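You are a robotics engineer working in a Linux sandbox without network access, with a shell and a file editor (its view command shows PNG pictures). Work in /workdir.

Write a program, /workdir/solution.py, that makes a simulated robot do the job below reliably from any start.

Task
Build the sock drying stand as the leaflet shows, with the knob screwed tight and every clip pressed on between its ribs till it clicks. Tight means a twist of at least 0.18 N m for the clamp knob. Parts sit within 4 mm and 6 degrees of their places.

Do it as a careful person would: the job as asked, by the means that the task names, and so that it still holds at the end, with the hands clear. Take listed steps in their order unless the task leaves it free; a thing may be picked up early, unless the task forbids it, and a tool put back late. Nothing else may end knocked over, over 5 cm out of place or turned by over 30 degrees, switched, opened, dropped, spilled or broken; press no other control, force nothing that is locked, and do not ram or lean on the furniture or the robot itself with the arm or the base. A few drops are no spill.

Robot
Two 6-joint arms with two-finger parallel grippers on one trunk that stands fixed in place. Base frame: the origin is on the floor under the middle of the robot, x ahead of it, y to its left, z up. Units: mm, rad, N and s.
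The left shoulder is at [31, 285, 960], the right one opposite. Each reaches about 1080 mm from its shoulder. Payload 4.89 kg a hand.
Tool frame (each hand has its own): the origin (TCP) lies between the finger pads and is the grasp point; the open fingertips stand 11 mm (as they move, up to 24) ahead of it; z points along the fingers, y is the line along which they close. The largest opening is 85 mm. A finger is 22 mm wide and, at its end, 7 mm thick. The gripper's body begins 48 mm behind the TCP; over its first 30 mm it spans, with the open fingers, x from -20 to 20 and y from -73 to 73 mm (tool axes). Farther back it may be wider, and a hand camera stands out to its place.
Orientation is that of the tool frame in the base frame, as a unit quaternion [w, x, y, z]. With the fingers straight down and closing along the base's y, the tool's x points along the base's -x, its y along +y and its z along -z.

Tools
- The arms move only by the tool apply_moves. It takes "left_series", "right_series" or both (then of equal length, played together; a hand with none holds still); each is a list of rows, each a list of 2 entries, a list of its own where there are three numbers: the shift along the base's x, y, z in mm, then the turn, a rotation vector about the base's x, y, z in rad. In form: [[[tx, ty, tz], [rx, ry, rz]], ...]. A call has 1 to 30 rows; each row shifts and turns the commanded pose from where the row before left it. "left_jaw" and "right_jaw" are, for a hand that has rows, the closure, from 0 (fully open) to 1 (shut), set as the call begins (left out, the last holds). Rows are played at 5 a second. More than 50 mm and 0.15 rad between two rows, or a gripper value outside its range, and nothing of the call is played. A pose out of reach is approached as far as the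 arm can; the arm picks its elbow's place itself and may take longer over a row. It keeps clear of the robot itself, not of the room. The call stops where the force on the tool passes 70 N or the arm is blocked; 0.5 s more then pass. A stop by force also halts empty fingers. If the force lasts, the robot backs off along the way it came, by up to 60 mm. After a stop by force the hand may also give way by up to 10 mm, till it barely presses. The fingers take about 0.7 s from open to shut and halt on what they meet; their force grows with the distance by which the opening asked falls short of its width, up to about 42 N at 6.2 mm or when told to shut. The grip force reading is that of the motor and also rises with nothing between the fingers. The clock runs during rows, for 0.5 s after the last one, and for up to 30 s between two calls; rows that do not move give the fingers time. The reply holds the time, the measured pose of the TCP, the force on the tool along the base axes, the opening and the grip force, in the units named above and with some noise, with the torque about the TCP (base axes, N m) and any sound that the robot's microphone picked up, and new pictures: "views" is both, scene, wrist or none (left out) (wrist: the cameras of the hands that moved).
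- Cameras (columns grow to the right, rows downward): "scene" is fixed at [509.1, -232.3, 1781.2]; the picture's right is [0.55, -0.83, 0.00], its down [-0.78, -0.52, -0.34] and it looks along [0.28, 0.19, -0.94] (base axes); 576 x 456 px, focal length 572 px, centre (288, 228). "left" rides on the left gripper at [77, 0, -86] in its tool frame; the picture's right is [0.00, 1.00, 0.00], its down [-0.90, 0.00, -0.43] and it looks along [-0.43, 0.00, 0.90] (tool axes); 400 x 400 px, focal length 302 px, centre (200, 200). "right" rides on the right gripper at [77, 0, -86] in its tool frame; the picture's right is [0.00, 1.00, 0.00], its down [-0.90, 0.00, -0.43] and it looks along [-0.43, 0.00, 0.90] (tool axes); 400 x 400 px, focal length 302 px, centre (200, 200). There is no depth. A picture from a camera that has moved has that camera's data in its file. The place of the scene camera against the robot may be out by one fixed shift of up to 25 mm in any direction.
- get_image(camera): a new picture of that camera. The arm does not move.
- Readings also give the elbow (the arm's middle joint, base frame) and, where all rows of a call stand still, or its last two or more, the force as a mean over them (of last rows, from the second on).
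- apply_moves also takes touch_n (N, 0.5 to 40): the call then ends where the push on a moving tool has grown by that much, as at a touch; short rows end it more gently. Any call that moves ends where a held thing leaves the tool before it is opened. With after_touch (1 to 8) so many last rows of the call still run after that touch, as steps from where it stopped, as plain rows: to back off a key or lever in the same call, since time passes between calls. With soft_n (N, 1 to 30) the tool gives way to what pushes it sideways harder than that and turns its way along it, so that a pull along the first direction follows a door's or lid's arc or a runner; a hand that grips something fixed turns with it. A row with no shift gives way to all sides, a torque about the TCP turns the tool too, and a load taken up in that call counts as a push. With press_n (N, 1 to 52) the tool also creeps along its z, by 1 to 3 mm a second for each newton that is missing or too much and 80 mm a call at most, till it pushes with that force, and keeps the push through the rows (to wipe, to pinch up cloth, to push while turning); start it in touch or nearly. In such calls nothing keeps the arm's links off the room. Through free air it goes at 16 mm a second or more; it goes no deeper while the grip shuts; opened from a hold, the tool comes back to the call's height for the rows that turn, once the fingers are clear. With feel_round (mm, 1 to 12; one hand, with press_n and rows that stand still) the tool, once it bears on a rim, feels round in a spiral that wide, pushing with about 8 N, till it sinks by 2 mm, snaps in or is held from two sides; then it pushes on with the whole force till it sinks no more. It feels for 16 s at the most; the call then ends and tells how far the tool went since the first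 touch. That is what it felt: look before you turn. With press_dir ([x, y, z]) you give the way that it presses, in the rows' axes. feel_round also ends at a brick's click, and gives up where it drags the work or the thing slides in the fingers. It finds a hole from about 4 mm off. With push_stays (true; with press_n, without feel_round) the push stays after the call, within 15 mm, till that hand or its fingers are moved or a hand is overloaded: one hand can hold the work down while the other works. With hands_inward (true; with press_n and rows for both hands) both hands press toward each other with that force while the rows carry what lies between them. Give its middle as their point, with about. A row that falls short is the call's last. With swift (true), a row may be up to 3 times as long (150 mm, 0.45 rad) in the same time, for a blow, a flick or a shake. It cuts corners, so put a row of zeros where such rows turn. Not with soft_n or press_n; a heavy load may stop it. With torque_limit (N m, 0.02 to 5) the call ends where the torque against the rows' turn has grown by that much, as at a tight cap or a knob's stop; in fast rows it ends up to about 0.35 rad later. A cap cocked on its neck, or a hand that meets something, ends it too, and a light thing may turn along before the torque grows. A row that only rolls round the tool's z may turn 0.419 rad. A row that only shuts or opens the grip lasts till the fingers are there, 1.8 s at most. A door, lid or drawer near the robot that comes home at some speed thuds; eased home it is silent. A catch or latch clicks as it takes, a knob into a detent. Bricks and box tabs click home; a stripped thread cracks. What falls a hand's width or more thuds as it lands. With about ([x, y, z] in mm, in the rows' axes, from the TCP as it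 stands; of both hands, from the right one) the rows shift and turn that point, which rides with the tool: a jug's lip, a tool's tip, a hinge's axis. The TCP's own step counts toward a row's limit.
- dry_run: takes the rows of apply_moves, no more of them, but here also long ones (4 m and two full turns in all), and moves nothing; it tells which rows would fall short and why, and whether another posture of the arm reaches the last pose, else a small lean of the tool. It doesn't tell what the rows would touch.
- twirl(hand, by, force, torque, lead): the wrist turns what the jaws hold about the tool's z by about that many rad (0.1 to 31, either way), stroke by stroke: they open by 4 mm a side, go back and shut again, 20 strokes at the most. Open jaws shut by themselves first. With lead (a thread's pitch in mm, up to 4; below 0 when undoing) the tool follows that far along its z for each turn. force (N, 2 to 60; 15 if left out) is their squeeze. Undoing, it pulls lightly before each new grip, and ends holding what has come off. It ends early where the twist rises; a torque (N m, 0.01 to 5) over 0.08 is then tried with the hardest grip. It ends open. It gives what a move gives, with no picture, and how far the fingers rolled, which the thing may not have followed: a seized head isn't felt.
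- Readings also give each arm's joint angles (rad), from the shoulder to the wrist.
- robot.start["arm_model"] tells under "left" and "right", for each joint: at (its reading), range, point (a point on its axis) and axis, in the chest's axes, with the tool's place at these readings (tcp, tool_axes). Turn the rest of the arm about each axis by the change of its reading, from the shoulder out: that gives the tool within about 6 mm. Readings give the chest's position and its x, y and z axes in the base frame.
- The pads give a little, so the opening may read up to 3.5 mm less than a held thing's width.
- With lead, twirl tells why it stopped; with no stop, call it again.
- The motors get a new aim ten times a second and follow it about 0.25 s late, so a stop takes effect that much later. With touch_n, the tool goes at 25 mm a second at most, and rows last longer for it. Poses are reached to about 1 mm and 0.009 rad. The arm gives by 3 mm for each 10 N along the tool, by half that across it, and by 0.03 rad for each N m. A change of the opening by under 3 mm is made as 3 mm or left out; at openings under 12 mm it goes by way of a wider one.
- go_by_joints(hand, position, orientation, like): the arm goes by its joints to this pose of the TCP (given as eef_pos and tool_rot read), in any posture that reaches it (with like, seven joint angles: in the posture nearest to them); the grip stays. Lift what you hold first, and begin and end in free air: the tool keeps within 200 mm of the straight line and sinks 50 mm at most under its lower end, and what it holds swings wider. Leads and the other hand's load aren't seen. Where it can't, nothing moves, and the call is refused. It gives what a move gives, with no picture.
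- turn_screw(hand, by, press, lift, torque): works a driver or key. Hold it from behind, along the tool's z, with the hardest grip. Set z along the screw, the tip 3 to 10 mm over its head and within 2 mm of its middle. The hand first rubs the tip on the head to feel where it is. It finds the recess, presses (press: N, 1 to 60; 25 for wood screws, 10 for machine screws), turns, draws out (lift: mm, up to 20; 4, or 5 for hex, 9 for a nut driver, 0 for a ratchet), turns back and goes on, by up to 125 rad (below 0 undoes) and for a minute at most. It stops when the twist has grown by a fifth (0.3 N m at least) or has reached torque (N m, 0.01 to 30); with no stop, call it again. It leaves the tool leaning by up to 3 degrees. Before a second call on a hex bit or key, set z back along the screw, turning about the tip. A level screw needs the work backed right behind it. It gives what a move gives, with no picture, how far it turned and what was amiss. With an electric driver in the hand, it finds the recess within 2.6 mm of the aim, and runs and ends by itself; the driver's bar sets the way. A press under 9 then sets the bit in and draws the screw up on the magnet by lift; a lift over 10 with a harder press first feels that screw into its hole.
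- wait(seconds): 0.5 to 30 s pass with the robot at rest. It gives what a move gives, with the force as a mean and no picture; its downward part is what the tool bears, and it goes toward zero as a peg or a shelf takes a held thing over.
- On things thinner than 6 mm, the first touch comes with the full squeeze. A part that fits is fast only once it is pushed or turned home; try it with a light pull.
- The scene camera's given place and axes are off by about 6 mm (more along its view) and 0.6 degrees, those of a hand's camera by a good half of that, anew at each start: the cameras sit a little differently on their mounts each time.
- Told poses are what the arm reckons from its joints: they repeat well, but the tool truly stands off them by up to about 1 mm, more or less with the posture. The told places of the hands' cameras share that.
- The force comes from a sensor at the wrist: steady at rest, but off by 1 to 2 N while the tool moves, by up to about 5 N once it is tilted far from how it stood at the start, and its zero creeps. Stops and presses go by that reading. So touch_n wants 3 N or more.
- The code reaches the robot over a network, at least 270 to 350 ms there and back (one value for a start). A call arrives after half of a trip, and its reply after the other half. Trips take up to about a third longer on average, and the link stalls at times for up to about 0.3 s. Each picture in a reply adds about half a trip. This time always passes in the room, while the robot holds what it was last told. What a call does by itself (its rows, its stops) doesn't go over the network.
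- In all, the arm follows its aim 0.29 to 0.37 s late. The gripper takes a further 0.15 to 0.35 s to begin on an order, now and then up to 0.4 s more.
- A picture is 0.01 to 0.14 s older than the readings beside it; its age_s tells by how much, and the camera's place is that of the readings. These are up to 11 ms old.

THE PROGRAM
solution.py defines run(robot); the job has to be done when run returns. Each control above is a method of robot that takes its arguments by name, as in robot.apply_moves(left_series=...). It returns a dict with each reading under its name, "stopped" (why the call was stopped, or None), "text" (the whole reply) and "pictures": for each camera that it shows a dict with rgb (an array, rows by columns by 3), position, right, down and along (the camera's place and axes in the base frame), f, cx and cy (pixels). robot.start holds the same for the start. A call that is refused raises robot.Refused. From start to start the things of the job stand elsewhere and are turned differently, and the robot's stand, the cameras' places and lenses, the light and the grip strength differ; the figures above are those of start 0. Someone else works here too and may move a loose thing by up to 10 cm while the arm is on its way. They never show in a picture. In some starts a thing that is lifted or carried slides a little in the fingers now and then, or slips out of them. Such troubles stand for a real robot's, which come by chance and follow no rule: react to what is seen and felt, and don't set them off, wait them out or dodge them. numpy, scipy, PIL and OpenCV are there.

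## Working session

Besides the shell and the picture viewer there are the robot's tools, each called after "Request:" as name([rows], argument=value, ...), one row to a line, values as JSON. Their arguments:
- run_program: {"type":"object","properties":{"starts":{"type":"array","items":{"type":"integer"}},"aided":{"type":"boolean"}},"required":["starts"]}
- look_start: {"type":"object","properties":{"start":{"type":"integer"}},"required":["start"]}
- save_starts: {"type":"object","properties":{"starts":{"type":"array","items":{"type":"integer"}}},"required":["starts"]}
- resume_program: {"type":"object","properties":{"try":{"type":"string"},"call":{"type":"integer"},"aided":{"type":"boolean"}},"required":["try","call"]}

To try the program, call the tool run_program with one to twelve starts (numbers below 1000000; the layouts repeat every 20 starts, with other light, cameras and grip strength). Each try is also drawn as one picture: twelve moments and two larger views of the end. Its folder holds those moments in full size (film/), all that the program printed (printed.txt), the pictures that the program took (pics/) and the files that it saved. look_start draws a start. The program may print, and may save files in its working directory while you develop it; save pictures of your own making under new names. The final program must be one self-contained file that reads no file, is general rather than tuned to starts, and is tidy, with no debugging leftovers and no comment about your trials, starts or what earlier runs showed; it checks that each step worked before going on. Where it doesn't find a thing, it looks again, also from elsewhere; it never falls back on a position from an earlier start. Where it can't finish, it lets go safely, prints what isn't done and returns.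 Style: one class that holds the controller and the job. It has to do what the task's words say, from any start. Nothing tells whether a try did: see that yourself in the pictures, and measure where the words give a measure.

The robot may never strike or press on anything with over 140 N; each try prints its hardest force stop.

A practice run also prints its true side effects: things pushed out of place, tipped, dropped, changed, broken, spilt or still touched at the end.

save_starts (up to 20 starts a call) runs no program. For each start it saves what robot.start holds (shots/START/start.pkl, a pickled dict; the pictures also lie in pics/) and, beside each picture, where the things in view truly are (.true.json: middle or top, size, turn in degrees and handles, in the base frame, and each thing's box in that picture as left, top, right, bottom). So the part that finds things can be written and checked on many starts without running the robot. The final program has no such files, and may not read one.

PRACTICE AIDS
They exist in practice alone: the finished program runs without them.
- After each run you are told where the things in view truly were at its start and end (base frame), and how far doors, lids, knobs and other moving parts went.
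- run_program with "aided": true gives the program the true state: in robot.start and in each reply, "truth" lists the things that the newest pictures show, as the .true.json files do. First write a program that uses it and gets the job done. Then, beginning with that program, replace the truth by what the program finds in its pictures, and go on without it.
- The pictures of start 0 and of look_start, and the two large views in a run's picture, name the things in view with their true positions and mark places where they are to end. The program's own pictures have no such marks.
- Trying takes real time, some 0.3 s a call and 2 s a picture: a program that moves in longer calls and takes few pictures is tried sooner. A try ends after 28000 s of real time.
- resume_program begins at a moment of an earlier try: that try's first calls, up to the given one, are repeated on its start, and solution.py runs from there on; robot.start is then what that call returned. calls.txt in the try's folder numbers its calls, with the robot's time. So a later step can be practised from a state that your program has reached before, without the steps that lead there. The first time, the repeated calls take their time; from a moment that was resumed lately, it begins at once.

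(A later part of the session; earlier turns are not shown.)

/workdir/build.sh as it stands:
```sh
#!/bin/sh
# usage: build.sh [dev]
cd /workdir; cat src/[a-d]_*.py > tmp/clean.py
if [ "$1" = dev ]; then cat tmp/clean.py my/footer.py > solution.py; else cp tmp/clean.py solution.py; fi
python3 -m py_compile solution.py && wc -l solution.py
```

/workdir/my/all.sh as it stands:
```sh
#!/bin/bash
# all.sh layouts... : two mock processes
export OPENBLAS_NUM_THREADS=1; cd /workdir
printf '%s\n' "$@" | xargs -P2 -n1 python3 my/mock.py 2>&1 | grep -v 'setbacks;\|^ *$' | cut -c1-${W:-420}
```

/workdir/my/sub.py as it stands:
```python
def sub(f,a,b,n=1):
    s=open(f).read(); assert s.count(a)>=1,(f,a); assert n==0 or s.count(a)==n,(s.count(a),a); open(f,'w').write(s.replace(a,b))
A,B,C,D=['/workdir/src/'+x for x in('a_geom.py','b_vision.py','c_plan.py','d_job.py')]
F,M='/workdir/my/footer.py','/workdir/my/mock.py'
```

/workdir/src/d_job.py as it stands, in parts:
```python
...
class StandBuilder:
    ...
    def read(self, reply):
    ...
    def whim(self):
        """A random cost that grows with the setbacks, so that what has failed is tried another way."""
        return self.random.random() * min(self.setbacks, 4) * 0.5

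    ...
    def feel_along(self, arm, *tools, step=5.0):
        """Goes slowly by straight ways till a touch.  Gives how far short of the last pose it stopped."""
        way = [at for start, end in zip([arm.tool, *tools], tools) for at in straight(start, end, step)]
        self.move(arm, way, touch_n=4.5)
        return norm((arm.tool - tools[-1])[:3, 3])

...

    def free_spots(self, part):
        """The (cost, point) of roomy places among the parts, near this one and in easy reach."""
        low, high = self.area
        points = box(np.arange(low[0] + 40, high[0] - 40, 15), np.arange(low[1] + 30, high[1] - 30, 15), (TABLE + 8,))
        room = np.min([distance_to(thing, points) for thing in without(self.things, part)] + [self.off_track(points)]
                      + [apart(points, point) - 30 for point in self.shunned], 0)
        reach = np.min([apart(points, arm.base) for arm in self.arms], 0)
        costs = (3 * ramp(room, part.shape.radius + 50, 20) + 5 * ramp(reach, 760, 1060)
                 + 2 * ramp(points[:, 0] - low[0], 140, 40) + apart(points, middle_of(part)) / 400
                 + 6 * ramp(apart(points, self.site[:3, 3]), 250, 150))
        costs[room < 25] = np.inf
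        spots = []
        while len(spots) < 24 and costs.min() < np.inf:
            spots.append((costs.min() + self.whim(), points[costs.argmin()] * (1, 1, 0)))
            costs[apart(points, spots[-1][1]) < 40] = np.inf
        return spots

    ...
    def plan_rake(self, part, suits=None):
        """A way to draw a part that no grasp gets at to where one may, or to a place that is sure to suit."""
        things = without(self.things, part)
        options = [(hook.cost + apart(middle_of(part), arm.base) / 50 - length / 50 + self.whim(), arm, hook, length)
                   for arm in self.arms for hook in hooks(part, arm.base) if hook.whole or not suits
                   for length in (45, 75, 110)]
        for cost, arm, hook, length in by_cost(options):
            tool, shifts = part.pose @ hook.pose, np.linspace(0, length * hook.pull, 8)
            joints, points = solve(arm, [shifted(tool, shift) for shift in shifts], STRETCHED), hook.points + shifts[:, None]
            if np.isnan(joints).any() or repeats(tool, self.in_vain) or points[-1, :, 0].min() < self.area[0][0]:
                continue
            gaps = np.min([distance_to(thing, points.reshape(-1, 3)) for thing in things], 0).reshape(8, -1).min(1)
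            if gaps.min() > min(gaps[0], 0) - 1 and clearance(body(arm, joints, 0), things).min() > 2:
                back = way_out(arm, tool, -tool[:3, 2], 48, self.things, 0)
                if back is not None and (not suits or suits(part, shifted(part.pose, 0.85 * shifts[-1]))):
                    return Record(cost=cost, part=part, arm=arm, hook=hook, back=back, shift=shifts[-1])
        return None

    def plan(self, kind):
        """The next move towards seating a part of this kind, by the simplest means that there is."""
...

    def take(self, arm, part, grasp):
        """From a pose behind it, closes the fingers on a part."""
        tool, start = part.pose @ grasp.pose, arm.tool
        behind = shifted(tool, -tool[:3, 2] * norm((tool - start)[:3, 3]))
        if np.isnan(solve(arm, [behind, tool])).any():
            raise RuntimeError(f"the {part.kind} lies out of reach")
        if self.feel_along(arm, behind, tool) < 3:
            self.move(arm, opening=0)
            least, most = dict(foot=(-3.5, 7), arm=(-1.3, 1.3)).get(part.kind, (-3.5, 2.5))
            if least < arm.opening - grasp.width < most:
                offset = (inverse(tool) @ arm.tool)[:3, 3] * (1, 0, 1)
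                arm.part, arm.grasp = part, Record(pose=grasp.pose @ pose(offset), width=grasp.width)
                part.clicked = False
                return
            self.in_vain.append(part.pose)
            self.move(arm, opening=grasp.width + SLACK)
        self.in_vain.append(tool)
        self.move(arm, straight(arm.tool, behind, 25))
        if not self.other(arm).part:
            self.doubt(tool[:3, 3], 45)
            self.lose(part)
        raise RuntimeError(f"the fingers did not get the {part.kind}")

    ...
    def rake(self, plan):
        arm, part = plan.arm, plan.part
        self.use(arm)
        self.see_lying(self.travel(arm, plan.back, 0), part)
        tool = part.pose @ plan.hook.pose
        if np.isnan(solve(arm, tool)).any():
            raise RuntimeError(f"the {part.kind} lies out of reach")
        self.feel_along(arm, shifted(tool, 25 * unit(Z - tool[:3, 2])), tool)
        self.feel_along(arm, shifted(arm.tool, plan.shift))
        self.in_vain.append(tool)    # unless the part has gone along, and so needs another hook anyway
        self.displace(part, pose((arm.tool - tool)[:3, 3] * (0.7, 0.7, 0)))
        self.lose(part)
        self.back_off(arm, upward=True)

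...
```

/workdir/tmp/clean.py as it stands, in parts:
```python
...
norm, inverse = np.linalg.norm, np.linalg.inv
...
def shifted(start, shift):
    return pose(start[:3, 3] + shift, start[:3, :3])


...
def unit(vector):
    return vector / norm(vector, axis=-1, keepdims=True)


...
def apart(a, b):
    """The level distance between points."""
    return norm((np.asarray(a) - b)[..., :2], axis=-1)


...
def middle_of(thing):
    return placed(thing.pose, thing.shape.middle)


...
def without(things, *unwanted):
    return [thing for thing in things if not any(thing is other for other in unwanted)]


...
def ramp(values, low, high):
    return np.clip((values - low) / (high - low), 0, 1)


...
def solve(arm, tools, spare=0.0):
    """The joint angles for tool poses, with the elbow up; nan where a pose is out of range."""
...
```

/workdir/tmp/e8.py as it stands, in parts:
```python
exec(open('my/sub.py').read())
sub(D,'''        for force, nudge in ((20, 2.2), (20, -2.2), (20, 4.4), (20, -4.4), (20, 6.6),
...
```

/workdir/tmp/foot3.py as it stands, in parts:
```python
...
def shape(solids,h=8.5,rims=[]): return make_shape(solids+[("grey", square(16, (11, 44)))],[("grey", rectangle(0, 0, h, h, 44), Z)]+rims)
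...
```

```bash
cd /workdir; export OPENBLAS_NUM_THREADS=1; grep -h -B2 -A1 HIT tmp/m6_2/log.txt tmp/m17_2/log.txt | cut -c1-170; grep -v '    #' tmp/m6_2/log.txt | grep -m1 -B12 'no hand can' | cut -c1-200
```

```text
    #330 t1026.0 cpu0.0 r n11 {'views': 'wrist'} p[806.0, -309.7, 834.1] F[0, 0, 0] Tz0.0 o52.5 g0  
  see_held yellow@[811.0, -282.0, 821.0] -> None err[0.3, -0.2, 0.2] yaw151/153 tilt90/90
    ** mock: HIT hand-table
    #331 t1030.4 cpu0.0 r n18 {'touch_n': 4.5} p[806.4, -309.9, 761.3] F[0, 0, 0] Tz0.0 o52.5 g0 force hand-table 
--
    #346 t1082.0 cpu0.0 l n20 {'views': 'wrist', 'left_jaw': 1.0} p[753.2, 133.7, 832.3] F[0, 0, 0] Tz0.0 o0.0 g0  
  refit yellow@[809.0, -24.0, 793.0] -> fit(n78 s0.91 w0.89) err[-0.2, -0.0, 0.0] yaw34/-146 tilt180/180
    ** mock: HIT hand-arm
    #347 t1086.1 cpu0.0 l n29 {'touch_n': 4.5} p[778.1, 73.0, 803.9] F[0, 0, 0] Tz0.0 o0.0 g0 force hand-arm 
    ** mock: HIT hand-arm
    #348 t1087.0 cpu0.0 l n24 {'touch_n': 4.5} p[778.1, 73.0, 803.9] F[0, 0, 0] Tz0.0 o0.0 g0 force hand-arm 
--
    #512 t1588.2 cpu0.0 l n4 {'views': 'wrist', 'left_jaw': 1.0} p[768.2, 145.6, 832.3] F[0, 0, 0] Tz0.0 o0.0 g0  
  refit yellow@[808.0, -3.0, 771.0] -> fit(n72 s0.97 w0.96) err[0.2, -0.3, -0.0] yaw146/146 tilt113/113
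    ** mock: HIT hand-arm
    #513 t1592.2 cpu0.0 l n30 {'touch_n': 4.5} p[778.2, 81.0, 804.3] F[0, 0, 0] Tz0.0 o0.0 g0 force hand-arm 
  refit arm@[695.0, -56.0, 954.0] -> fit(n0 s0.00 w0.00) err[-0.2, -0.2, -0.0] yaw167/167 tilt0/0
  refit arm@[734.0, -64.0, 954.0] -> fit(n0 s0.00 w0.00) err[0.1, 0.3, 0.1] yaw-13/-13 tilt0/0
  refit arm@[710.0, -80.0, 954.0] -> fit(n383 s0.95 w0.92) err[0.0, 0.1, 0.0] yaw-103/-103 tilt0/0
  refit arm@[719.0, -40.0, 954.0] -> fit(n0 s0.00 w0.00) err[-0.4, 0.3, 0.0] yaw77/77 tilt0/0
rake yellow@[809.0, -24.0, 793.0] left dir[0.33, -0.8, -0.5] shift[42.0, -102.0, 0.0] n112
  refit yellow@[809.0, -24.0, 793.0] -> fit(n78 s0.91 w0.89) err[-0.2, -0.0, 0.0] yaw34/-146 tilt180/180
    ** mock: HIT hand-arm
    ** mock: HIT hand-arm
search 
  found_seated yellow@[796.0, 7.0, 793.0] -> False err[-13.3, 31.6, 0.0] yaw34/-146 tilt180/180
  second_look yellow@[809.0, -24.0, 793.0] -> [808.7, -24.4, 793.0] hd-168.2 up[0.0, 0.0, -1.0] err[-0.2, 0.0, 0.0] yaw34/-146 tilt180/180
  restore yellow@[809.0, -24.0, 793.0] -> None err[-0.2, 0.0, 0.0] yaw34/-146 tilt180/180
!! Setback: no hand can get at the yellow.
```

```bash
cd /workdir; export OPENBLAS_NUM_THREADS=1; python3 - <<'EOF'
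exec(open('my/sub.py').read())
sub(D,'''        tool = part.pose @ plan.hook.pose
        if np.isnan(solve(arm, tool)).any():
            raise RuntimeError(f"the {part.kind} lies out of reach")
        self.feel_along(arm, shifted(tool, 25 * unit(Z - tool[:3, 2])), tool)
        self.feel_along(arm, shifted(arm.tool, plan.shift))
''','''        tool = part.pose @ plan.hook.pose
        self.reach_in(arm, part, tool)
        self.feel_along(arm, shifted(arm.tool, plan.shift))
''')
sub(D,'''    def take(self, arm, part, grasp):
        """From a pose behind it, closes the fingers on a part."""
        tool, start = part.pose @ grasp.pose, arm.tool
        behind = shifted(tool, -tool[:3, 2] * norm((tool - start)[:3, 3]))
        if np.isnan(solve(arm, [behind, tool])).any():
            raise RuntimeError(f"the {part.kind} lies out of reach")
        if self.feel_along(arm, behind, tool) < 3:
''','''    def reach_in(self, arm, part, tool):
        """Lines the hand up behind a pose at a part and feels its way there.  Gives where it began."""
        behind = shifted(tool, -tool[:3, 2] * norm((tool - arm.tool)[:3, 3]))
        if np.isnan(solve(arm, [behind, tool])).any():
            raise RuntimeError(f"the {part.kind} lies out of reach")
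        self.feel_along(arm, behind, tool)
        return behind

    def take(self, arm, part, grasp):
        """From a pose behind it, closes the fingers on a part."""
        tool = part.pose @ grasp.pose
        behind = self.reach_in(arm, part, tool)
        if norm((arm.tool - tool)[:3, 3]) < 3:
''')
EOF
./build.sh dev; time P=0.12 W=200 my/all.sh 6:2 17:2 2>&1 | grep '^==' | cut -c1-80; grep -c HIT tmp/m{6_2,17_2}/log.txt; grep -h '^rake' tmp/m{6_2,17_2}/log.txt | cut -c1-150
```

```text
2089 solution.py
== 17:2: built 15/15 screw 37.9 stops 44 presses 34 sim 1789s wall 146s 56s DROP
== 6:2: built 14/15 screw 37.9 stops 22 presses 8 sim 1335s wall 282s 154s DROP 
tmp/m6_2/log.txt:1
tmp/m17_2/log.txt:0
rake yellow@[809.0, -24.0, 793.0] left dir[0.33, -0.8, -0.5] shift[42.0, -102.0, 0.0] n112
rake yellow@[819.0, -89.0, 793.0] right dir[-0.26, 0.65, -0.71] shift[-28.0, 70.0, 0.0] n54
rake yellow@[809.0, -78.0, 793.0] right dir[-0.27, 0.65, -0.71] shift[-18.0, 41.0, 0.0] n54
rake blue@[802.0, -139.0, 771.0] right dir[-0.23, 0.66, -0.71] shift[-104.0, -36.0, 0.0] n112
rake yellow@[812.0, -26.0, 771.0] left dir[0.09, -0.7, -0.71] shift[109.0, 15.0, 0.0] n46
rake yellow@[822.0, -1.0, 771.0] left dir[-0.31, -0.63, -0.71] shift[-20.0, -40.0, 0.0] n41
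rake yellow@[822.0, -33.0, 771.0] right dir[-0.31, 0.63, -0.71] shift[-20.0, 40.0, 0.0] n112
rake yellow@[823.0, -33.0, 771.0] right dir[-0.31, 0.63, -0.71] shift[-20.0, 40.0, 0.0] n112
rake yellow@[808.0, -3.0, 771.0] left dir[0.13, -0.86, -0.5] shift[44.0, 7.0, 0.0] n112
rake yellow@[839.0, 2.0, 771.0] left dir[0.02, -0.7, -0.71] shift[-45.0, -2.0, 0.0] n112
rake yellow@[801.0, -1.0, 771.0] left dir[0.01, -0.7, -0.71] shift[-45.0, -1.0, 0.0] n43
real	4m42.111s
user	7m5.087s
sys	0m0.449s
```

```bash
cd /workdir; export OPENBLAS_NUM_THREADS=1; python3 - <<'EOF'
exec(open('my/sub.py').read())
sub(D,'''    def free_spots(self, part):''','''    def awkwardness(self, points):
        """What it costs to have a part at these points: far off, near the table's front, or near the stand."""
        reach = np.min([apart(points, arm.base) for arm in self.arms], 0)
        return (5 * ramp(reach, 760, 1060) + 2 * ramp(points[..., 0] - self.area[0][0], 140, 40)
                + 12 * ramp(apart(points, self.site[:3, 3]), 250, 50))

    def free_spots(self, part):''')
sub(D,'''        reach = np.min([apart(points, arm.base) for arm in self.arms], 0)
        costs = (3 * ramp(room, part.shape.radius + 50, 20) + 5 * ramp(reach, 760, 1060)
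                 + 2 * ramp(points[:, 0] - low[0], 140, 40) + apart(points, middle_of(part)) / 400
                 + 6 * ramp(apart(points, self.site[:3, 3]), 250, 150))
''','''        costs = 3 * ramp(room, part.shape.radius + 50, 20) + self.awkwardness(points) + apart(points, middle_of(part)) / 400
''')
sub(D,'''        things = without(self.things, part)
        options = [(hook.cost + apart(middle_of(part), arm.base) / 50 - length / 50 + self.whim(), arm, hook, length)
''','''        things, middle = without(self.things, part), middle_of(part)
        options = [(hook.cost + apart(middle, arm.base) / 50 + 3 * self.awkwardness(middle + length * hook.pull)
                    - length / 50 + self.whim(), arm, hook, length)
''')
EOF
./build.sh dev; time P=0.12 W=200 my/all.sh 6:2 17:2 2>&1 | grep '^==' | cut -c1-80; grep -c HIT tmp/m{6_2,17_2}/log.txt; grep -h '^rake' tmp/m{6_2,17_2}/log.txt | cut -c1-150
```

```text
2093 solution.py
== 17:2: built 15/15 screw 37.9 stops 44 presses 38 sim 1518s wall 66s 56s DROP 
== 6:2: built 14/15 screw 37.9 stops 22 presses 8 sim 1641s wall 136s 154s DROP 
tmp/m6_2/log.txt:1
tmp/m17_2/log.txt:0
rake yellow@[809.0, -24.0, 793.0] left dir[0.33, -0.8, -0.5] shift[42.0, -102.0, 0.0] n112
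rake yellow@[819.0, -89.0, 793.0] right dir[0.43, 0.75, -0.5] shift[22.0, 39.0, 0.0] n112
rake yellow@[837.0, -57.0, 793.0] left dir[0.32, -0.81, -0.5] shift[17.0, -42.0, 0.0] n54
rake yellow@[832.0, -18.0, 793.0] left dir[0.11, -0.86, -0.5] shift[109.0, 14.0, 0.0] n55
rake yellow@[906.0, 7.0, 793.0] left dir[0.32, -0.63, -0.71] shift[50.0, -98.0, 0.0] n112
rake yellow@[952.0, -82.0, 793.0] right dir[0.19, 0.68, -0.71] shift[43.0, -12.0, 0.0] n112
rake yellow@[990.0, -91.0, 793.0] right dir[0.43, 0.56, -0.71] shift[-36.0, 28.0, 0.0] n112
rake yellow@[970.0, -74.0, 793.0] right dir[0.19, 0.68, -0.71] shift[43.0, -12.0, 0.0] n112
rake yellow@[1009.0, -83.0, 793.0] right dir[0.43, 0.56, -0.71] shift[-36.0, 28.0, 0.0] n112
rake yellow@[1001.0, -76.0, 793.0] right dir[0.47, 0.73, -0.5] shift[25.0, 38.0, 0.0] n112
rake blue@[802.0, -139.0, 771.0] right dir[-0.17, 0.45, -0.88] shift[39.0, -103.0, 0.0] n112
real	2m16.490s
user	3m21.137s
sys	0m0.268s
```

```bash
cd /workdir; ./build.sh dev; cp -r src tmp/src_018; grep -n '^DROP' my/footer.py
```

```text
2093 solution.py
8:DROP = 0.0 if 'Mock' in globals() else 0.16
```

Request:
run_program(starts=[340,341,342,343,344,345,346,347,348,349,350,351], aided=true)

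```text
start 340: the program ran to its end; ended at 659 s after 199 calls; force stops 0; side effects: sock knob on the floor; picture: runs/018_start340/film.png
truly, at the start (base frame, mm): stand foot middle [884.0, -57.0, 762.0], turned -145.0 degrees; square pole middle [690.0, 296.0, 753.0], turned 89.0 degrees; arm hub middle [685.0, -123.0, 752.0], turned 87.0 degrees; stand arm middle [799.0, 325.0, 762.0], turned -94.0 degrees; stand arm middle [799.0, 145.0, 746.0], turned 54.0 degrees; stand arm middle [1078.0, 207.0, 746.0], turned 80.0 degrees; stand arm middle [998.0, 355.0, 749.0], turned 81.0 degrees; clamp knob middle [674.0, -350.0, 751.0], turned 107.0 degrees; blue sock clip middle [851.0, -239.0, 766.0], turned -65.0 degrees; blue sock clip middle [747.0, -287.0, 766.0], turned -81.0 degrees; blue sock clip middle [752.0, -365.0, 766.0], turned -68.0 degrees; blue sock clip middle [750.0, -435.0, 748.0], turned -6.0 degrees; yellow sock clip middle [922.0, -276.0, 766.0], turned -92.0 degrees; yellow sock clip middle [956.0, -235.0, 766.0], turned -107.0 degrees; yellow sock clip middle [975.0, -344.0, 766.0], turned -67.0 degrees; yellow sock clip middle [925.0, -413.0, 748.0], turned -178.0 degrees
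truly, at the end (base frame, mm): stand foot middle [732.0, -60.0, 762.0], turned -103.0 degrees; square pole middle [732.0, -60.0, 868.0], turned 167.0 degrees; arm hub middle [733.0, -60.0, 942.0], turned 77.0 degrees; stand arm middle [714.0, -140.0, 950.0], turned -103.0 degrees; stand arm middle [751.0, 20.0, 950.0], turned 77.0 degrees; stand arm middle [812.0, -79.0, 950.0], turned -13.0 degrees; stand arm middle [652.0, -42.0, 952.0], turned 167.0 degrees; blue sock clip middle [851.0, -239.0, 766.0], turned -65.0 degrees; blue sock clip middle [747.0, -287.0, 766.0], turned -81.0 degrees; blue sock clip middle [752.0, -365.0, 766.0], turned -68.0 degrees; blue sock clip middle [750.0, -435.0, 748.0], turned -6.0 degrees; yellow sock clip middle [922.0, -276.0, 766.0], turned -92.0 degrees; yellow sock clip middle [956.0, -235.0, 766.0], turned -107.0 degrees; yellow sock clip middle [975.0, -344.0, 766.0], turned -67.0 degrees; yellow sock clip middle [925.0, -413.0, 748.0], turned -178.0 degrees
7 setbacks; 4 drops; 658s Not done: 1 x knob, 4 x blue, 4 x yellow, the knob is not tight. calls 191 cpu 32

start 341: the program ran to its end; ended at 828 s after 239 calls; force stops 0; side effects: sock knob on the floor; picture: runs/018_start341/film.png
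truly, at the start (base frame, mm): stand foot middle [818.0, -15.0, 762.0], turned 49.0 degrees; square pole middle [672.0, 286.0, 753.0], turned 102.0 degrees; arm hub middle [674.0, -211.0, 752.0], turned -136.0 degrees; stand arm middle [1094.0, 392.0, 746.0], turned -113.0 degrees; stand arm middle [844.0, 317.0, 762.0], turned -94.0 degrees; stand arm middle [738.0, 200.0, 746.0], turned -91.0 degrees; stand arm middle [878.0, 221.0, 746.0], turned 13.0 degrees; clamp knob middle [702.0, -377.0, 751.0], turned 156.0 degrees; blue sock clip middle [823.0, -214.0, 766.0], turned -76.0 degrees; blue sock clip middle [798.0, -296.0, 748.0], turned 114.0 degrees; blue sock clip middle [851.0, -410.0, 766.0], turned -75.0 degrees; blue sock clip middle [850.0, -450.0, 766.0], turned -93.0 degrees; yellow sock clip middle [936.0, -203.0, 766.0], turned -116.0 degrees; yellow sock clip middle [959.0, -293.0, 766.0], turned -94.0 degrees; yellow sock clip middle [867.0, -356.0, 766.0], turned -90.0 degrees; yellow sock clip middle [973.0, -475.0, 766.0], turned -111.0 degrees
truly, at the end (base frame, mm): stand foot middle [719.0, -46.0, 762.0], turned 77.0 degrees; square pole middle [719.0, -46.0, 867.0], turned 77.0 degrees; arm hub middle [719.0, -46.0, 942.0], turned 77.0 degrees; stand arm middle [738.0, 34.0, 950.0], turned 77.0 degrees; stand arm middle [798.0, -65.0, 950.0], turned -13.0 degrees; stand arm middle [639.0, -27.0, 950.0], turned 167.0 degrees; stand arm middle [700.0, -126.0, 950.0], turned -103.0 degrees; blue sock clip middle [841.0, -214.0, 766.0], turned -80.0 degrees; blue sock clip middle [798.0, -296.0, 748.0], turned 114.0 degrees; blue sock clip middle [851.0, -410.0, 766.0], turned -75.0 degrees; blue sock clip middle [850.0, -450.0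, 766.0], turned -93.0 degrees; yellow sock clip middle [936.0, -203.0, 766.0], turned -116.0 degrees; yellow sock clip middle [959.0, -293.0, 766.0], turned -94.0 degrees; yellow sock clip middle [867.0, -356.0, 766.0], turned -90.0 degrees; yellow sock clip middle [973.0, -475.0, 766.0], turned -111.0 degrees
10 setbacks; 6 drops; 828s Not done: 1 x knob, 4 x blue, 4 x yellow, the knob is not tight. calls 227 cpu 36

start 342: the program ran to its end; ended at 976 s after 294 calls; force stops 0; side effects: sock blue on the floor; picture: runs/018_start342/film.png
truly, at the start (base frame, mm): stand foot middle [707.0, 79.0, 762.0], turned 70.0 degrees; square pole middle [639.0, 330.0, 753.0], turned 93.0 degrees; arm hub middle [753.0, -93.0, 752.0], turned 43.0 degrees; stand arm middle [901.0, 378.0, 762.0], turned -85.0 degrees; stand arm middle [779.0, 423.0, 746.0], turned -62.0 degrees; stand arm middle [794.0, 287.0, 746.0], turned 16.0 degrees; stand arm middle [914.0, 176.0, 746.0], turned -179.0 degrees; clamp knob middle [694.0, -198.0, 751.0], turned -97.0 degrees; blue sock clip middle [794.0, -187.0, 766.0], turned -112.0 degrees; blue sock clip middle [837.0, -112.0, 766.0], turned -83.0 degrees; blue sock clip middle [799.0, -253.0, 748.0], turned -78.0 degrees; blue sock clip middle [759.0, -367.0, 766.0], turned -64.0 degrees; yellow sock clip middle [918.0, -172.0, 766.0], turned -70.0 degrees; yellow sock clip middle [931.0, -242.0, 766.0], turned -108.0 degrees; yellow sock clip middle [998.0, -240.0, 766.0], turned -122.0 degrees; yellow sock clip middle [952.0, -326.0, 748.0], turned 137.0 degrees
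truly, at the end (base frame, mm): stand foot middle [715.0, -2.0, 762.0], turned 77.0 degrees; square pole middle [715.0, -2.0, 867.0], turned 166.0 degrees; arm hub middle [715.0, -2.0, 942.0], turned 75.0 degrees; stand arm middle [695.0, -81.0, 952.0], turned -104.0 degrees; stand arm middle [735.0, 77.0, 952.0], turned 76.0 degrees; stand arm middle [636.0, 19.0, 952.0], turned 165.0 degrees; stand arm middle [794.0, -22.0, 953.0], turned -14.0 degrees; clamp knob middle [715.0, -2.0, 979.0], turned -118.0 degrees; blue sock clip middle [733.0, 68.0, 947.0], turned -105.0 degrees; blue sock clip middle [645.0, 17.0, 946.0], turned -14.0 degrees; blue sock clip middle [657.0, -672.0, 8.0], turned -45.0 degrees; blue sock clip middle [697.0, -72.0, 947.0], turned -105.0 degrees; yellow sock clip middle [918.0, -172.0, 766.0], turned -70.0 degrees; yellow sock clip middle [931.0, -242.0, 766.0], turned -108.0 degrees; yellow sock clip middle [998.0, -240.0, 766.0], turned -122.0 degrees; yellow sock clip middle [952.0, -326.0, 748.0], turned 137.0 degrees
7 setbacks; 4 drops; 975s Not done: 1 x blue, 4 x yellow. calls 286 cpu 40

start 343: the program ran to its end; ended at 1030 s after 326 calls; force stops 0; side effects: none; picture: runs/018_start343/film.png
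truly, at the start (base frame, mm): stand foot middle [851.0, 27.0, 762.0], turned 155.0 degrees; square pole middle [704.0, 412.0, 753.0], turned 98.0 degrees; arm hub middle [852.0, -454.0, 752.0], turned -72.0 degrees; stand arm middle [827.0, 431.0, 762.0], turned -92.0 degrees; stand arm middle [872.0, 430.0, 762.0], turned -92.0 degrees; stand arm middle [973.0, 301.0, 746.0], turned -88.0 degrees; stand arm middle [836.0, 276.0, 746.0], turned 89.0 degrees; clamp knob middle [719.0, -204.0, 751.0], turned -78.0 degrees; blue sock clip middle [814.0, -179.0, 766.0], turned -114.0 degrees; blue sock clip middle [843.0, -232.0, 766.0], turned -123.0 degrees; blue sock clip middle [813.0, -282.0, 766.0], turned -110.0 degrees; blue sock clip middle [908.0, -284.0, 766.0], turned -86.0 degrees; yellow sock clip middle [892.0, -160.0, 766.0], turned -118.0 degrees; yellow sock clip middle [970.0, -216.0, 748.0], turned 112.0 degrees; yellow sock clip middle [1027.0, -306.0, 766.0], turned -56.0 degrees; yellow sock clip middle [913.0, -349.0, 766.0], turned -122.0 degrees
truly, at the end (base frame, mm): stand foot middle [762.0, -2.0, 762.0], turned 167.0 degrees; square pole middle [762.0, -3.0, 867.0], turned 167.0 degrees; arm hub middle [762.0, -2.0, 942.0], turned -13.0 degrees; stand arm middle [682.0, 17.0, 952.0], turned 166.0 degrees; stand arm middle [743.0, -82.0, 952.0], turned -103.0 degrees; stand arm middle [841.0, -21.0, 952.0], turned -13.0 degrees; stand arm middle [780.0, 78.0, 952.0], turned 77.0 degrees; clamp knob middle [762.0, -2.0, 979.0], turned -25.0 degrees; blue sock clip middle [692.0, 15.0, 946.0], turned -13.0 degrees; blue sock clip middle [832.0, -19.0, 946.0], turned -13.0 degrees; blue sock clip middle [778.0, 68.0, 946.0], turned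 -104.0 degrees; blue sock clip middle [745.0, -72.0, 947.0], turned -104.0 degrees; yellow sock clip middle [637.0, 28.0, 946.0], turned 167.0 degrees; yellow sock clip middle [791.0, 123.0, 946.0], turned -103.0 degrees; yellow sock clip middle [732.0, -127.0, 946.0], turned 77.0 degrees; yellow sock clip middle [886.0, -31.0, 946.0], turned -13.0 degrees
7 setbacks; 5 drops; 1029s The stand is built. calls 316 cpu 43

start 344: the program ran to its end; ended at 1220 s after 363 calls; force stops 0; side effects: none; picture: runs/018_start344/film.png
truly, at the start (base frame, mm): stand foot middle [849.0, 9.0, 762.0], turned -6.0 degrees; square pole middle [713.0, 384.0, 753.0], turned 92.0 degrees; arm hub middle [719.0, -377.0, 752.0], turned 47.0 degrees; stand arm middle [653.0, 408.0, 746.0], turned -95.0 degrees; stand arm middle [819.0, 421.0, 762.0], turned -92.0 degrees; stand arm middle [881.0, 196.0, 746.0], turned 163.0 degrees; stand arm middle [1103.0, 346.0, 746.0], turned -100.0 degrees; clamp knob middle [730.0, -180.0, 751.0], turned 154.0 degrees; blue sock clip middle [850.0, -153.0, 748.0], turned 39.0 degrees; blue sock clip middle [808.0, -241.0, 748.0], turned -174.0 degrees; blue sock clip middle [816.0, -294.0, 766.0], turned -95.0 degrees; blue sock clip middle [911.0, -307.0, 766.0], turned -85.0 degrees; yellow sock clip middle [938.0, -140.0, 766.0], turned -117.0 degrees; yellow sock clip middle [947.0, -227.0, 748.0], turned 18.0 degrees; yellow sock clip middle [995.0, -331.0, 748.0], turned 125.0 degrees; yellow sock clip middle [888.0, -390.0, 766.0], turned -75.0 degrees
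truly, at the end (base frame, mm): stand foot middle [723.0, -47.0, 762.0], turned -13.0 degrees; square pole middle [723.0, -48.0, 867.0], turned 167.0 degrees; arm hub middle [723.0, -48.0, 942.0], turned 76.0 degrees; stand arm middle [802.0, -67.0, 952.0], turned -14.0 degrees; stand arm middle [704.0, -127.0, 952.0], turned -103.0 degrees; stand arm middle [743.0, 32.0, 952.0], turned 76.0 degrees; stand arm middle [644.0, -29.0, 952.0], turned 167.0 degrees; clamp knob middle [723.0, -48.0, 979.0], turned 132.0 degrees; blue sock clip middle [653.0, -31.0, 946.0], turned 167.0 degrees; blue sock clip middle [793.0, -65.0, 946.0], turned 165.0 degrees; blue sock clip middle [706.0, -118.0, 947.0], turned -103.0 degrees; blue sock clip middle [740.0, 22.0, 946.0], turned -103.0 degrees; yellow sock clip middle [599.0, -19.0, 946.0], turned -13.0 degrees; yellow sock clip middle [754.0, 77.0, 946.0], turned -103.0 degrees; yellow sock clip middle [847.0, -78.0, 946.0], turned 167.0 degrees; yellow sock clip middle [693.0, -172.0, 947.0], turned 77.0 degrees
4 setbacks; 4 drops; 1220s The stand is built. calls 355 cpu 49

start 345: the program ran to its end; ended at 1107 s after 351 calls; force stops 0; side effects: none; picture: runs/018_start345/film.png
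truly, at the start (base frame, mm): stand foot middle [820.0, -38.0, 762.0], turned 180.0 degrees; square pole middle [691.0, 315.0, 753.0], turned 86.0 degrees; arm hub middle [696.0, -306.0, 752.0], turned 121.0 degrees; stand arm middle [629.0, 255.0, 746.0], turned 91.0 degrees; stand arm middle [866.0, 329.0, 762.0], turned -102.0 degrees; stand arm middle [780.0, 172.0, 746.0], turned -64.0 degrees; stand arm middle [963.0, 164.0, 746.0], turned -174.0 degrees; clamp knob middle [703.0, -440.0, 751.0], turned -116.0 degrees; blue sock clip middle [825.0, -182.0, 766.0], turned -103.0 degrees; blue sock clip middle [810.0, -325.0, 748.0], turned -156.0 degrees; blue sock clip middle [919.0, -349.0, 766.0], turned -82.0 degrees; blue sock clip middle [808.0, -469.0, 766.0], turned -66.0 degrees; yellow sock clip middle [940.0, -280.0, 766.0], turned -125.0 degrees; yellow sock clip middle [1005.0, -288.0, 766.0], turned -108.0 degrees; yellow sock clip middle [957.0, -412.0, 766.0], turned -108.0 degrees; yellow sock clip middle [804.0, -407.0, 766.0], turned -121.0 degrees
truly, at the end (base frame, mm): stand foot middle [714.0, -46.0, 762.0], turned 167.0 degrees; square pole middle [714.0, -46.0, 867.0], turned 167.0 degrees; arm hub middle [714.0, -46.0, 942.0], turned 165.0 degrees; stand arm middle [691.0, -124.0, 952.0], turned -107.0 degrees; stand arm middle [735.0, 33.0, 952.0], turned 75.0 degrees; stand arm middle [793.0, -67.0, 952.0], turned -15.0 degrees; stand arm middle [634.0, -25.0, 953.0], turned 166.0 degrees; clamp knob middle [714.0, -46.0, 979.0], turned 19.0 degrees; blue sock clip middle [783.0, -65.0, 946.0], turned 165.0 degrees; blue sock clip middle [694.0, -115.0, 946.0], turned 73.0 degrees; blue sock clip middle [733.0, 24.0, 946.0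], turned -104.0 degrees; blue sock clip middle [644.0, -27.0, 947.0], turned -14.0 degrees; yellow sock clip middle [590.0, -13.0, 947.0], turned -14.0 degrees; yellow sock clip middle [837.0, -79.0, 946.0], turned 165.0 degrees; yellow sock clip middle [678.0, -168.0, 946.0], turned -106.0 degrees; yellow sock clip middle [748.0, 78.0, 946.0], turned -105.0 degrees
7 setbacks; 6 drops; 1106s The stand is built. calls 339 cpu 46

start 346: the program ran to its end; ended at 1791 s after 537 calls; force stops 0; side effects: none; picture: runs/018_start346/film.png
truly, at the start (base frame, mm): stand foot middle [742.0, 38.0, 762.0], turned -24.0 degrees; square pole middle [700.0, 381.0, 753.0], turned 90.0 degrees; arm hub middle [936.0, -94.0, 752.0], turned -163.0 degrees; stand arm middle [647.0, 335.0, 746.0], turned -96.0 degrees; stand arm middle [917.0, 277.0, 746.0], turned -93.0 degrees; stand arm middle [855.0, 390.0, 762.0], turned -77.0 degrees; stand arm middle [899.0, 400.0, 762.0], turned -77.0 degrees; clamp knob middle [756.0, -268.0, 751.0], turned -71.0 degrees; blue sock clip middle [781.0, -164.0, 766.0], turned -89.0 degrees; blue sock clip middle [855.0, -220.0, 766.0], turned -96.0 degrees; blue sock clip middle [842.0, -283.0, 748.0], turned 150.0 degrees; blue sock clip middle [805.0, -402.0, 748.0], turned 49.0 degrees; yellow sock clip middle [935.0, -160.0, 766.0], turned -99.0 degrees; yellow sock clip middle [950.0, -234.0, 748.0], turned -161.0 degrees; yellow sock clip middle [918.0, -309.0, 766.0], turned -86.0 degrees; yellow sock clip middle [1040.0, -358.0, 766.0], turned -125.0 degrees
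truly, at the end (base frame, mm): stand foot middle [715.0, -62.0, 762.0], turned -13.0 degrees; square pole middle [715.0, -62.0, 867.0], turned -13.0 degrees; arm hub middle [714.0, -62.0, 942.0], turned 167.0 degrees; stand arm middle [794.0, -81.0, 952.0], turned -13.0 degrees; stand arm middle [735.0, 17.0, 952.0], turned 75.0 degrees; stand arm middle [696.0, -142.0, 952.0], turned -102.0 degrees; stand arm middle [635.0, -42.0, 952.0], turned 166.0 degrees; clamp knob middle [715.0, -62.0, 979.0], turned -116.0 degrees; blue sock clip middle [733.0, 7.0, 946.0], turned -105.0 degrees; blue sock clip middle [698.0, -132.0, 946.0], turned 77.0 degrees; blue sock clip middle [644.0, -45.0, 946.0], turned 166.0 degrees; blue sock clip middle [785.0, -79.0, 946.0], turned -13.0 degrees; yellow sock clip middle [747.0, 62.0, 946.0], turned -104.0 degrees; yellow sock clip middle [839.0, -92.0, 946.0], turned 167.0 degrees; yellow sock clip middle [686.0, -187.0, 946.0], turned -103.0 degrees; yellow sock clip middle [590.0, -31.0, 946.0], turned -13.0 degrees
23 setbacks; 6 drops; 1791s Not done: 1 x blue. calls 525 cpu 76

start 347: the program ran to its end; ended at 1277 s after 419 calls; force stops 0; side effects: none; picture: runs/018_start347/film.png
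truly, at the start (base frame, mm): stand foot middle [876.0, 112.0, 762.0], turned -166.0 degrees; square pole middle [649.0, 337.0, 753.0], turned 81.0 degrees; arm hub middle [687.0, -407.0, 752.0], turned 76.0 degrees; stand arm middle [783.0, 293.0, 746.0], turned 38.0 degrees; stand arm middle [816.0, 434.0, 762.0], turned -102.0 degrees; stand arm middle [1033.0, 247.0, 746.0], turned 75.0 degrees; stand arm middle [904.0, 415.0, 762.0], turned -102.0 degrees; clamp knob middle [763.0, -249.0, 751.0], turned -118.0 degrees; blue sock clip middle [759.0, -174.0, 766.0], turned -122.0 degrees; blue sock clip middle [841.0, -236.0, 766.0], turned -99.0 degrees; blue sock clip middle [751.0, -323.0, 766.0], turned -68.0 degrees; blue sock clip middle [821.0, -332.0, 766.0], turned -67.0 degrees; yellow sock clip middle [855.0, -140.0, 748.0], turned 111.0 degrees; yellow sock clip middle [920.0, -200.0, 766.0], turned -85.0 degrees; yellow sock clip middle [979.0, -238.0, 766.0], turned -82.0 degrees; yellow sock clip middle [1001.0, -359.0, 766.0], turned -84.0 degrees
truly, at the end (base frame, mm): stand foot middle [720.0, -45.0, 762.0], turned 167.0 degrees; square pole middle [720.0, -45.0, 867.0], turned 167.0 degrees; arm hub middle [720.0, -45.0, 942.0], turned 77.0 degrees; stand arm middle [800.0, -62.0, 952.0], turned -12.0 degrees; stand arm middle [739.0, 34.0, 952.0], turned 76.0 degrees; stand arm middle [640.0, -27.0, 952.0], turned 167.0 degrees; stand arm middle [703.0, -126.0, 952.0], turned -102.0 degrees; clamp knob middle [720.0, -45.0, 979.0], turned 163.0 degrees; blue sock clip middle [790.0, -60.0, 946.0], turned 167.0 degrees; blue sock clip middle [705.0, -116.0, 947.0], turned -102.0 degrees; blue sock clip middle [649.0, -30.0, 946.0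], turned 168.0 degrees; blue sock clip middle [737.0, 25.0, 946.0], turned 76.0 degrees; yellow sock clip middle [845.0, -72.0, 946.0], turned 168.0 degrees; yellow sock clip middle [595.0, -17.0, 946.0], turned -13.0 degrees; yellow sock clip middle [750.0, 79.0, 946.0], turned -103.0 degrees; yellow sock clip middle [694.0, -171.0, 947.0], turned -102.0 degrees
9 setbacks; 7 drops; 1276s The stand is built. calls 405 cpu 67

start 348: the program ran to its end; ended at 1042 s after 297 calls; force stops 0; side effects: none; picture: runs/018_start348/film.png
truly, at the start (base frame, mm): stand foot middle [906.0, -99.0, 762.0], turned -89.0 degrees; square pole middle [675.0, 276.0, 753.0], turned 77.0 degrees; arm hub middle [710.0, -150.0, 752.0], turned -79.0 degrees; stand arm middle [851.0, 47.0, 746.0], turned 164.0 degrees; stand arm middle [1005.0, 227.0, 746.0], turned -60.0 degrees; stand arm middle [862.0, 257.0, 762.0], turned -110.0 degrees; stand arm middle [839.0, 420.0, 746.0], turned -60.0 degrees; clamp knob middle [680.0, -434.0, 751.0], turned -54.0 degrees; blue sock clip middle [813.0, -244.0, 766.0], turned -79.0 degrees; blue sock clip middle [763.0, -296.0, 766.0], turned -83.0 degrees; blue sock clip middle [821.0, -380.0, 766.0], turned -81.0 degrees; blue sock clip middle [949.0, -339.0, 766.0], turned -110.0 degrees; yellow sock clip middle [963.0, -238.0, 766.0], turned -87.0 degrees; yellow sock clip middle [905.0, -290.0, 766.0], turned -76.0 degrees; yellow sock clip middle [1043.0, -367.0, 766.0], turned -93.0 degrees; yellow sock clip middle [907.0, -479.0, 766.0], turned -77.0 degrees
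truly, at the end (base frame, mm): stand foot middle [714.0, -63.0, 762.0], turned -103.0 degrees; square pole middle [714.0, -62.0, 868.0], turned 167.0 degrees; arm hub middle [714.0, -63.0, 942.0], turned -13.0 degrees; stand arm middle [732.0, 17.0, 950.0], turned 77.0 degrees; stand arm middle [634.0, -44.0, 950.0], turned 167.0 degrees; stand arm middle [695.0, -142.0, 950.0], turned -103.0 degrees; stand arm middle [794.0, -81.0, 950.0], turned -13.0 degrees; clamp knob middle [794.0, -346.0, 759.0], turned -84.0 degrees; blue sock clip middle [813.0, -244.0, 766.0], turned -79.0 degrees; blue sock clip middle [763.0, -296.0, 766.0], turned -83.0 degrees; blue sock clip middle [819.0, -414.0, 748.0], turned -70.0 degrees; blue sock clip middle [949.0, -339.0, 766.0], turned -110.0 degrees; yellow sock clip middle [963.0, -238.0, 766.0], turned -87.0 degrees; yellow sock clip middle [905.0, -290.0, 766.0], turned -76.0 degrees; yellow sock clip middle [1043.0, -367.0, 766.0], turned -93.0 degrees; yellow sock clip middle [907.0, -479.0, 766.0], turned -77.0 degrees
20 setbacks; 2 drops; 1042s Not done: 1 x knob, 4 x blue, 4 x yellow, the knob is not tight. calls 293 cpu 116

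start 349: the program ran to its end; ended at 1617 s after 489 calls; force stops 0; side effects: none; picture: runs/018_start349/film.png
truly, at the start (base frame, mm): stand foot middle [902.0, 94.0, 762.0], turned 179.0 degrees; square pole middle [736.0, 171.0, 753.0], turned 34.0 degrees; arm hub middle [723.0, 21.0, 752.0], turned 39.0 degrees; stand arm middle [716.0, 362.0, 746.0], turned -19.0 degrees; stand arm middle [712.0, 580.0, 746.0], turned 10.0 degrees; stand arm middle [889.0, 317.0, 746.0], turned 63.0 degrees; stand arm middle [940.0, 352.0, 746.0], turned 73.0 degrees; clamp knob middle [746.0, -160.0, 751.0], turned -92.0 degrees; blue sock clip middle [804.0, -67.0, 748.0], turned 177.0 degrees; blue sock clip middle [835.0, -127.0, 766.0], turned -90.0 degrees; blue sock clip middle [823.0, -192.0, 748.0], turned -92.0 degrees; blue sock clip middle [745.0, -273.0, 766.0], turned -96.0 degrees; yellow sock clip middle [929.0, -36.0, 766.0], turned -71.0 degrees; yellow sock clip middle [974.0, -115.0, 748.0], turned -13.0 degrees; yellow sock clip middle [959.0, -194.0, 766.0], turned -85.0 degrees; yellow sock clip middle [924.0, -279.0, 766.0], turned -108.0 degrees
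truly, at the end (base frame, mm): stand foot middle [718.0, -15.0, 762.0], turned 166.0 degrees; square pole middle [718.0, -15.0, 867.0], turned 166.0 degrees; arm hub middle [718.0, -15.0, 942.0], turned 166.0 degrees; stand arm middle [699.0, -94.0, 952.0], turned -103.0 degrees; stand arm middle [639.0, 5.0, 952.0], turned 166.0 degrees; stand arm middle [739.0, 65.0, 952.0], turned 75.0 degrees; stand arm middle [797.0, -36.0, 952.0], turned -15.0 degrees; clamp knob middle [718.0, -15.0, 979.0], turned 54.0 degrees; blue sock clip middle [648.0, 3.0, 947.0], turned 166.0 degrees; blue sock clip middle [737.0, 55.0, 946.0], turned -105.0 degrees; blue sock clip middle [701.0, -84.0, 946.0], turned -103.0 degrees; blue sock clip middle [788.0, -33.0, 946.0], turned 165.0 degrees; yellow sock clip middle [751.0, 109.0, 946.0], turned 76.0 degrees; yellow sock clip middle [842.0, -48.0, 946.0], turned 166.0 degrees; yellow sock clip middle [594.0, 16.0, 947.0], turned -13.0 degrees; yellow sock clip middle [689.0, -139.0, 946.0], turned -103.0 degrees
9 setbacks; 7 drops; 1617s The stand is built. calls 475 cpu 71

start 350: the program ran to its end; ended at 1446 s after 424 calls; force stops 0; side effects: none; picture: runs/018_start350/film.png
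truly, at the start (base frame, mm): stand foot middle [727.0, 19.0, 762.0], turned 33.0 degrees; square pole middle [674.0, 411.0, 753.0], turned 81.0 degrees; arm hub middle [671.0, -293.0, 752.0], turned -123.0 degrees; stand arm middle [654.0, 212.0, 746.0], turned 116.0 degrees; stand arm middle [924.0, 120.0, 746.0], turned 45.0 degrees; stand arm middle [872.0, 243.0, 746.0], turned -168.0 degrees; stand arm middle [921.0, 429.0, 762.0], turned -83.0 degrees; clamp knob middle [765.0, -327.0, 751.0], turned -163.0 degrees; blue sock clip middle [714.0, -172.0, 748.0], turned -175.0 degrees; blue sock clip middle [809.0, -222.0, 748.0], turned 130.0 degrees; blue sock clip middle [839.0, -303.0, 766.0], turned -90.0 degrees; blue sock clip middle [842.0, -372.0, 766.0], turned -66.0 degrees; yellow sock clip middle [964.0, -99.0, 748.0], turned -149.0 degrees; yellow sock clip middle [911.0, -182.0, 766.0], turned -61.0 degrees; yellow sock clip middle [1004.0, -302.0, 748.0], turned 140.0 degrees; yellow sock clip middle [897.0, -264.0, 766.0], turned -75.0 degrees
truly, at the end (base frame, mm): stand foot middle [715.0, -42.0, 762.0], turned 77.0 degrees; square pole middle [715.0, -42.0, 867.0], turned 77.0 degrees; arm hub middle [715.0, -42.0, 942.0], turned -13.0 degrees; stand arm middle [733.0, 38.0, 952.0], turned 78.0 degrees; stand arm middle [635.0, -23.0, 952.0], turned 167.0 degrees; stand arm middle [795.0, -60.0, 952.0], turned -12.0 degrees; stand arm middle [695.0, -121.0, 952.0], turned -104.0 degrees; clamp knob middle [715.0, -42.0, 979.0], turned -109.0 degrees; blue sock clip middle [697.0, -112.0, 947.0], turned -104.0 degrees; blue sock clip middle [730.0, 28.0, 946.0], turned -103.0 degrees; blue sock clip middle [785.0, -57.0, 946.0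], turned -13.0 degrees; blue sock clip middle [645.0, -25.0, 946.0], turned -13.0 degrees; yellow sock clip middle [590.0, -13.0, 946.0], turned 167.0 degrees; yellow sock clip middle [683.0, -166.0, 946.0], turned -104.0 degrees; yellow sock clip middle [742.0, 83.0, 946.0], turned -102.0 degrees; yellow sock clip middle [840.0, -69.0, 946.0], turned 168.0 degrees
13 setbacks; 7 drops; 1446s The stand is built. calls 410 cpu 67

start 351: the program ran to its end; ended at 973 s after 311 calls; force stops 0; side effects: none; picture: runs/018_start351/film.png
truly, at the start (base frame, mm): stand foot middle [740.0, -69.0, 762.0], turned 168.0 degrees; square pole middle [667.0, 230.0, 753.0], turned 88.0 degrees; arm hub middle [690.0, -265.0, 752.0], turned -22.0 degrees; stand arm middle [725.0, 125.0, 746.0], turned 85.0 degrees; stand arm middle [842.0, 112.0, 746.0], turned -40.0 degrees; stand arm middle [994.0, 189.0, 746.0], turned 81.0 degrees; stand arm middle [989.0, 352.0, 746.0], turned 179.0 degrees; clamp knob middle [698.0, -387.0, 751.0], turned -126.0 degrees; blue sock clip middle [952.0, -175.0, 748.0], turned -138.0 degrees; blue sock clip middle [768.0, -320.0, 766.0], turned -100.0 degrees; blue sock clip middle [785.0, -374.0, 748.0], turned 91.0 degrees; blue sock clip middle [805.0, -490.0, 766.0], turned -71.0 degrees; yellow sock clip middle [816.0, -261.0, 766.0], turned -62.0 degrees; yellow sock clip middle [915.0, -259.0, 766.0], turned -61.0 degrees; yellow sock clip middle [929.0, -393.0, 766.0], turned -120.0 degrees; yellow sock clip middle [947.0, -327.0, 766.0], turned -55.0 degrees
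truly, at the end (base frame, mm): stand foot middle [724.0, -60.0, 762.0], turned 167.0 degrees; square pole middle [724.0, -60.0, 867.0], turned 167.0 degrees; arm hub middle [724.0, -60.0, 942.0], turned -15.0 degrees; stand arm middle [704.0, -139.0, 952.0], turned -104.0 degrees; stand arm middle [745.0, 19.0, 952.0], turned 75.0 degrees; stand arm middle [645.0, -40.0, 952.0], turned 166.0 degrees; stand arm middle [803.0, -80.0, 952.0], turned -14.0 degrees; clamp knob middle [724.0, -60.0, 979.0], turned -66.0 degrees; blue sock clip middle [794.0, -78.0, 946.0], turned 165.0 degrees; blue sock clip middle [706.0, -130.0, 946.0], turned -106.0 degrees; blue sock clip middle [654.0, -42.0, 947.0], turned 166.0 degrees; blue sock clip middle [743.0, 10.0, 946.0], turned -103.0 degrees; yellow sock clip middle [600.0, -28.0, 947.0], turned -14.0 degrees; yellow sock clip middle [848.0, -92.0, 946.0], turned -13.0 degrees; yellow sock clip middle [757.0, 64.0, 946.0], turned 76.0 degrees; yellow sock clip middle [692.0, -184.0, 946.0], turned -104.0 degrees
3 setbacks; 3 drops; 973s The stand is built. calls 305 cpu 31
```

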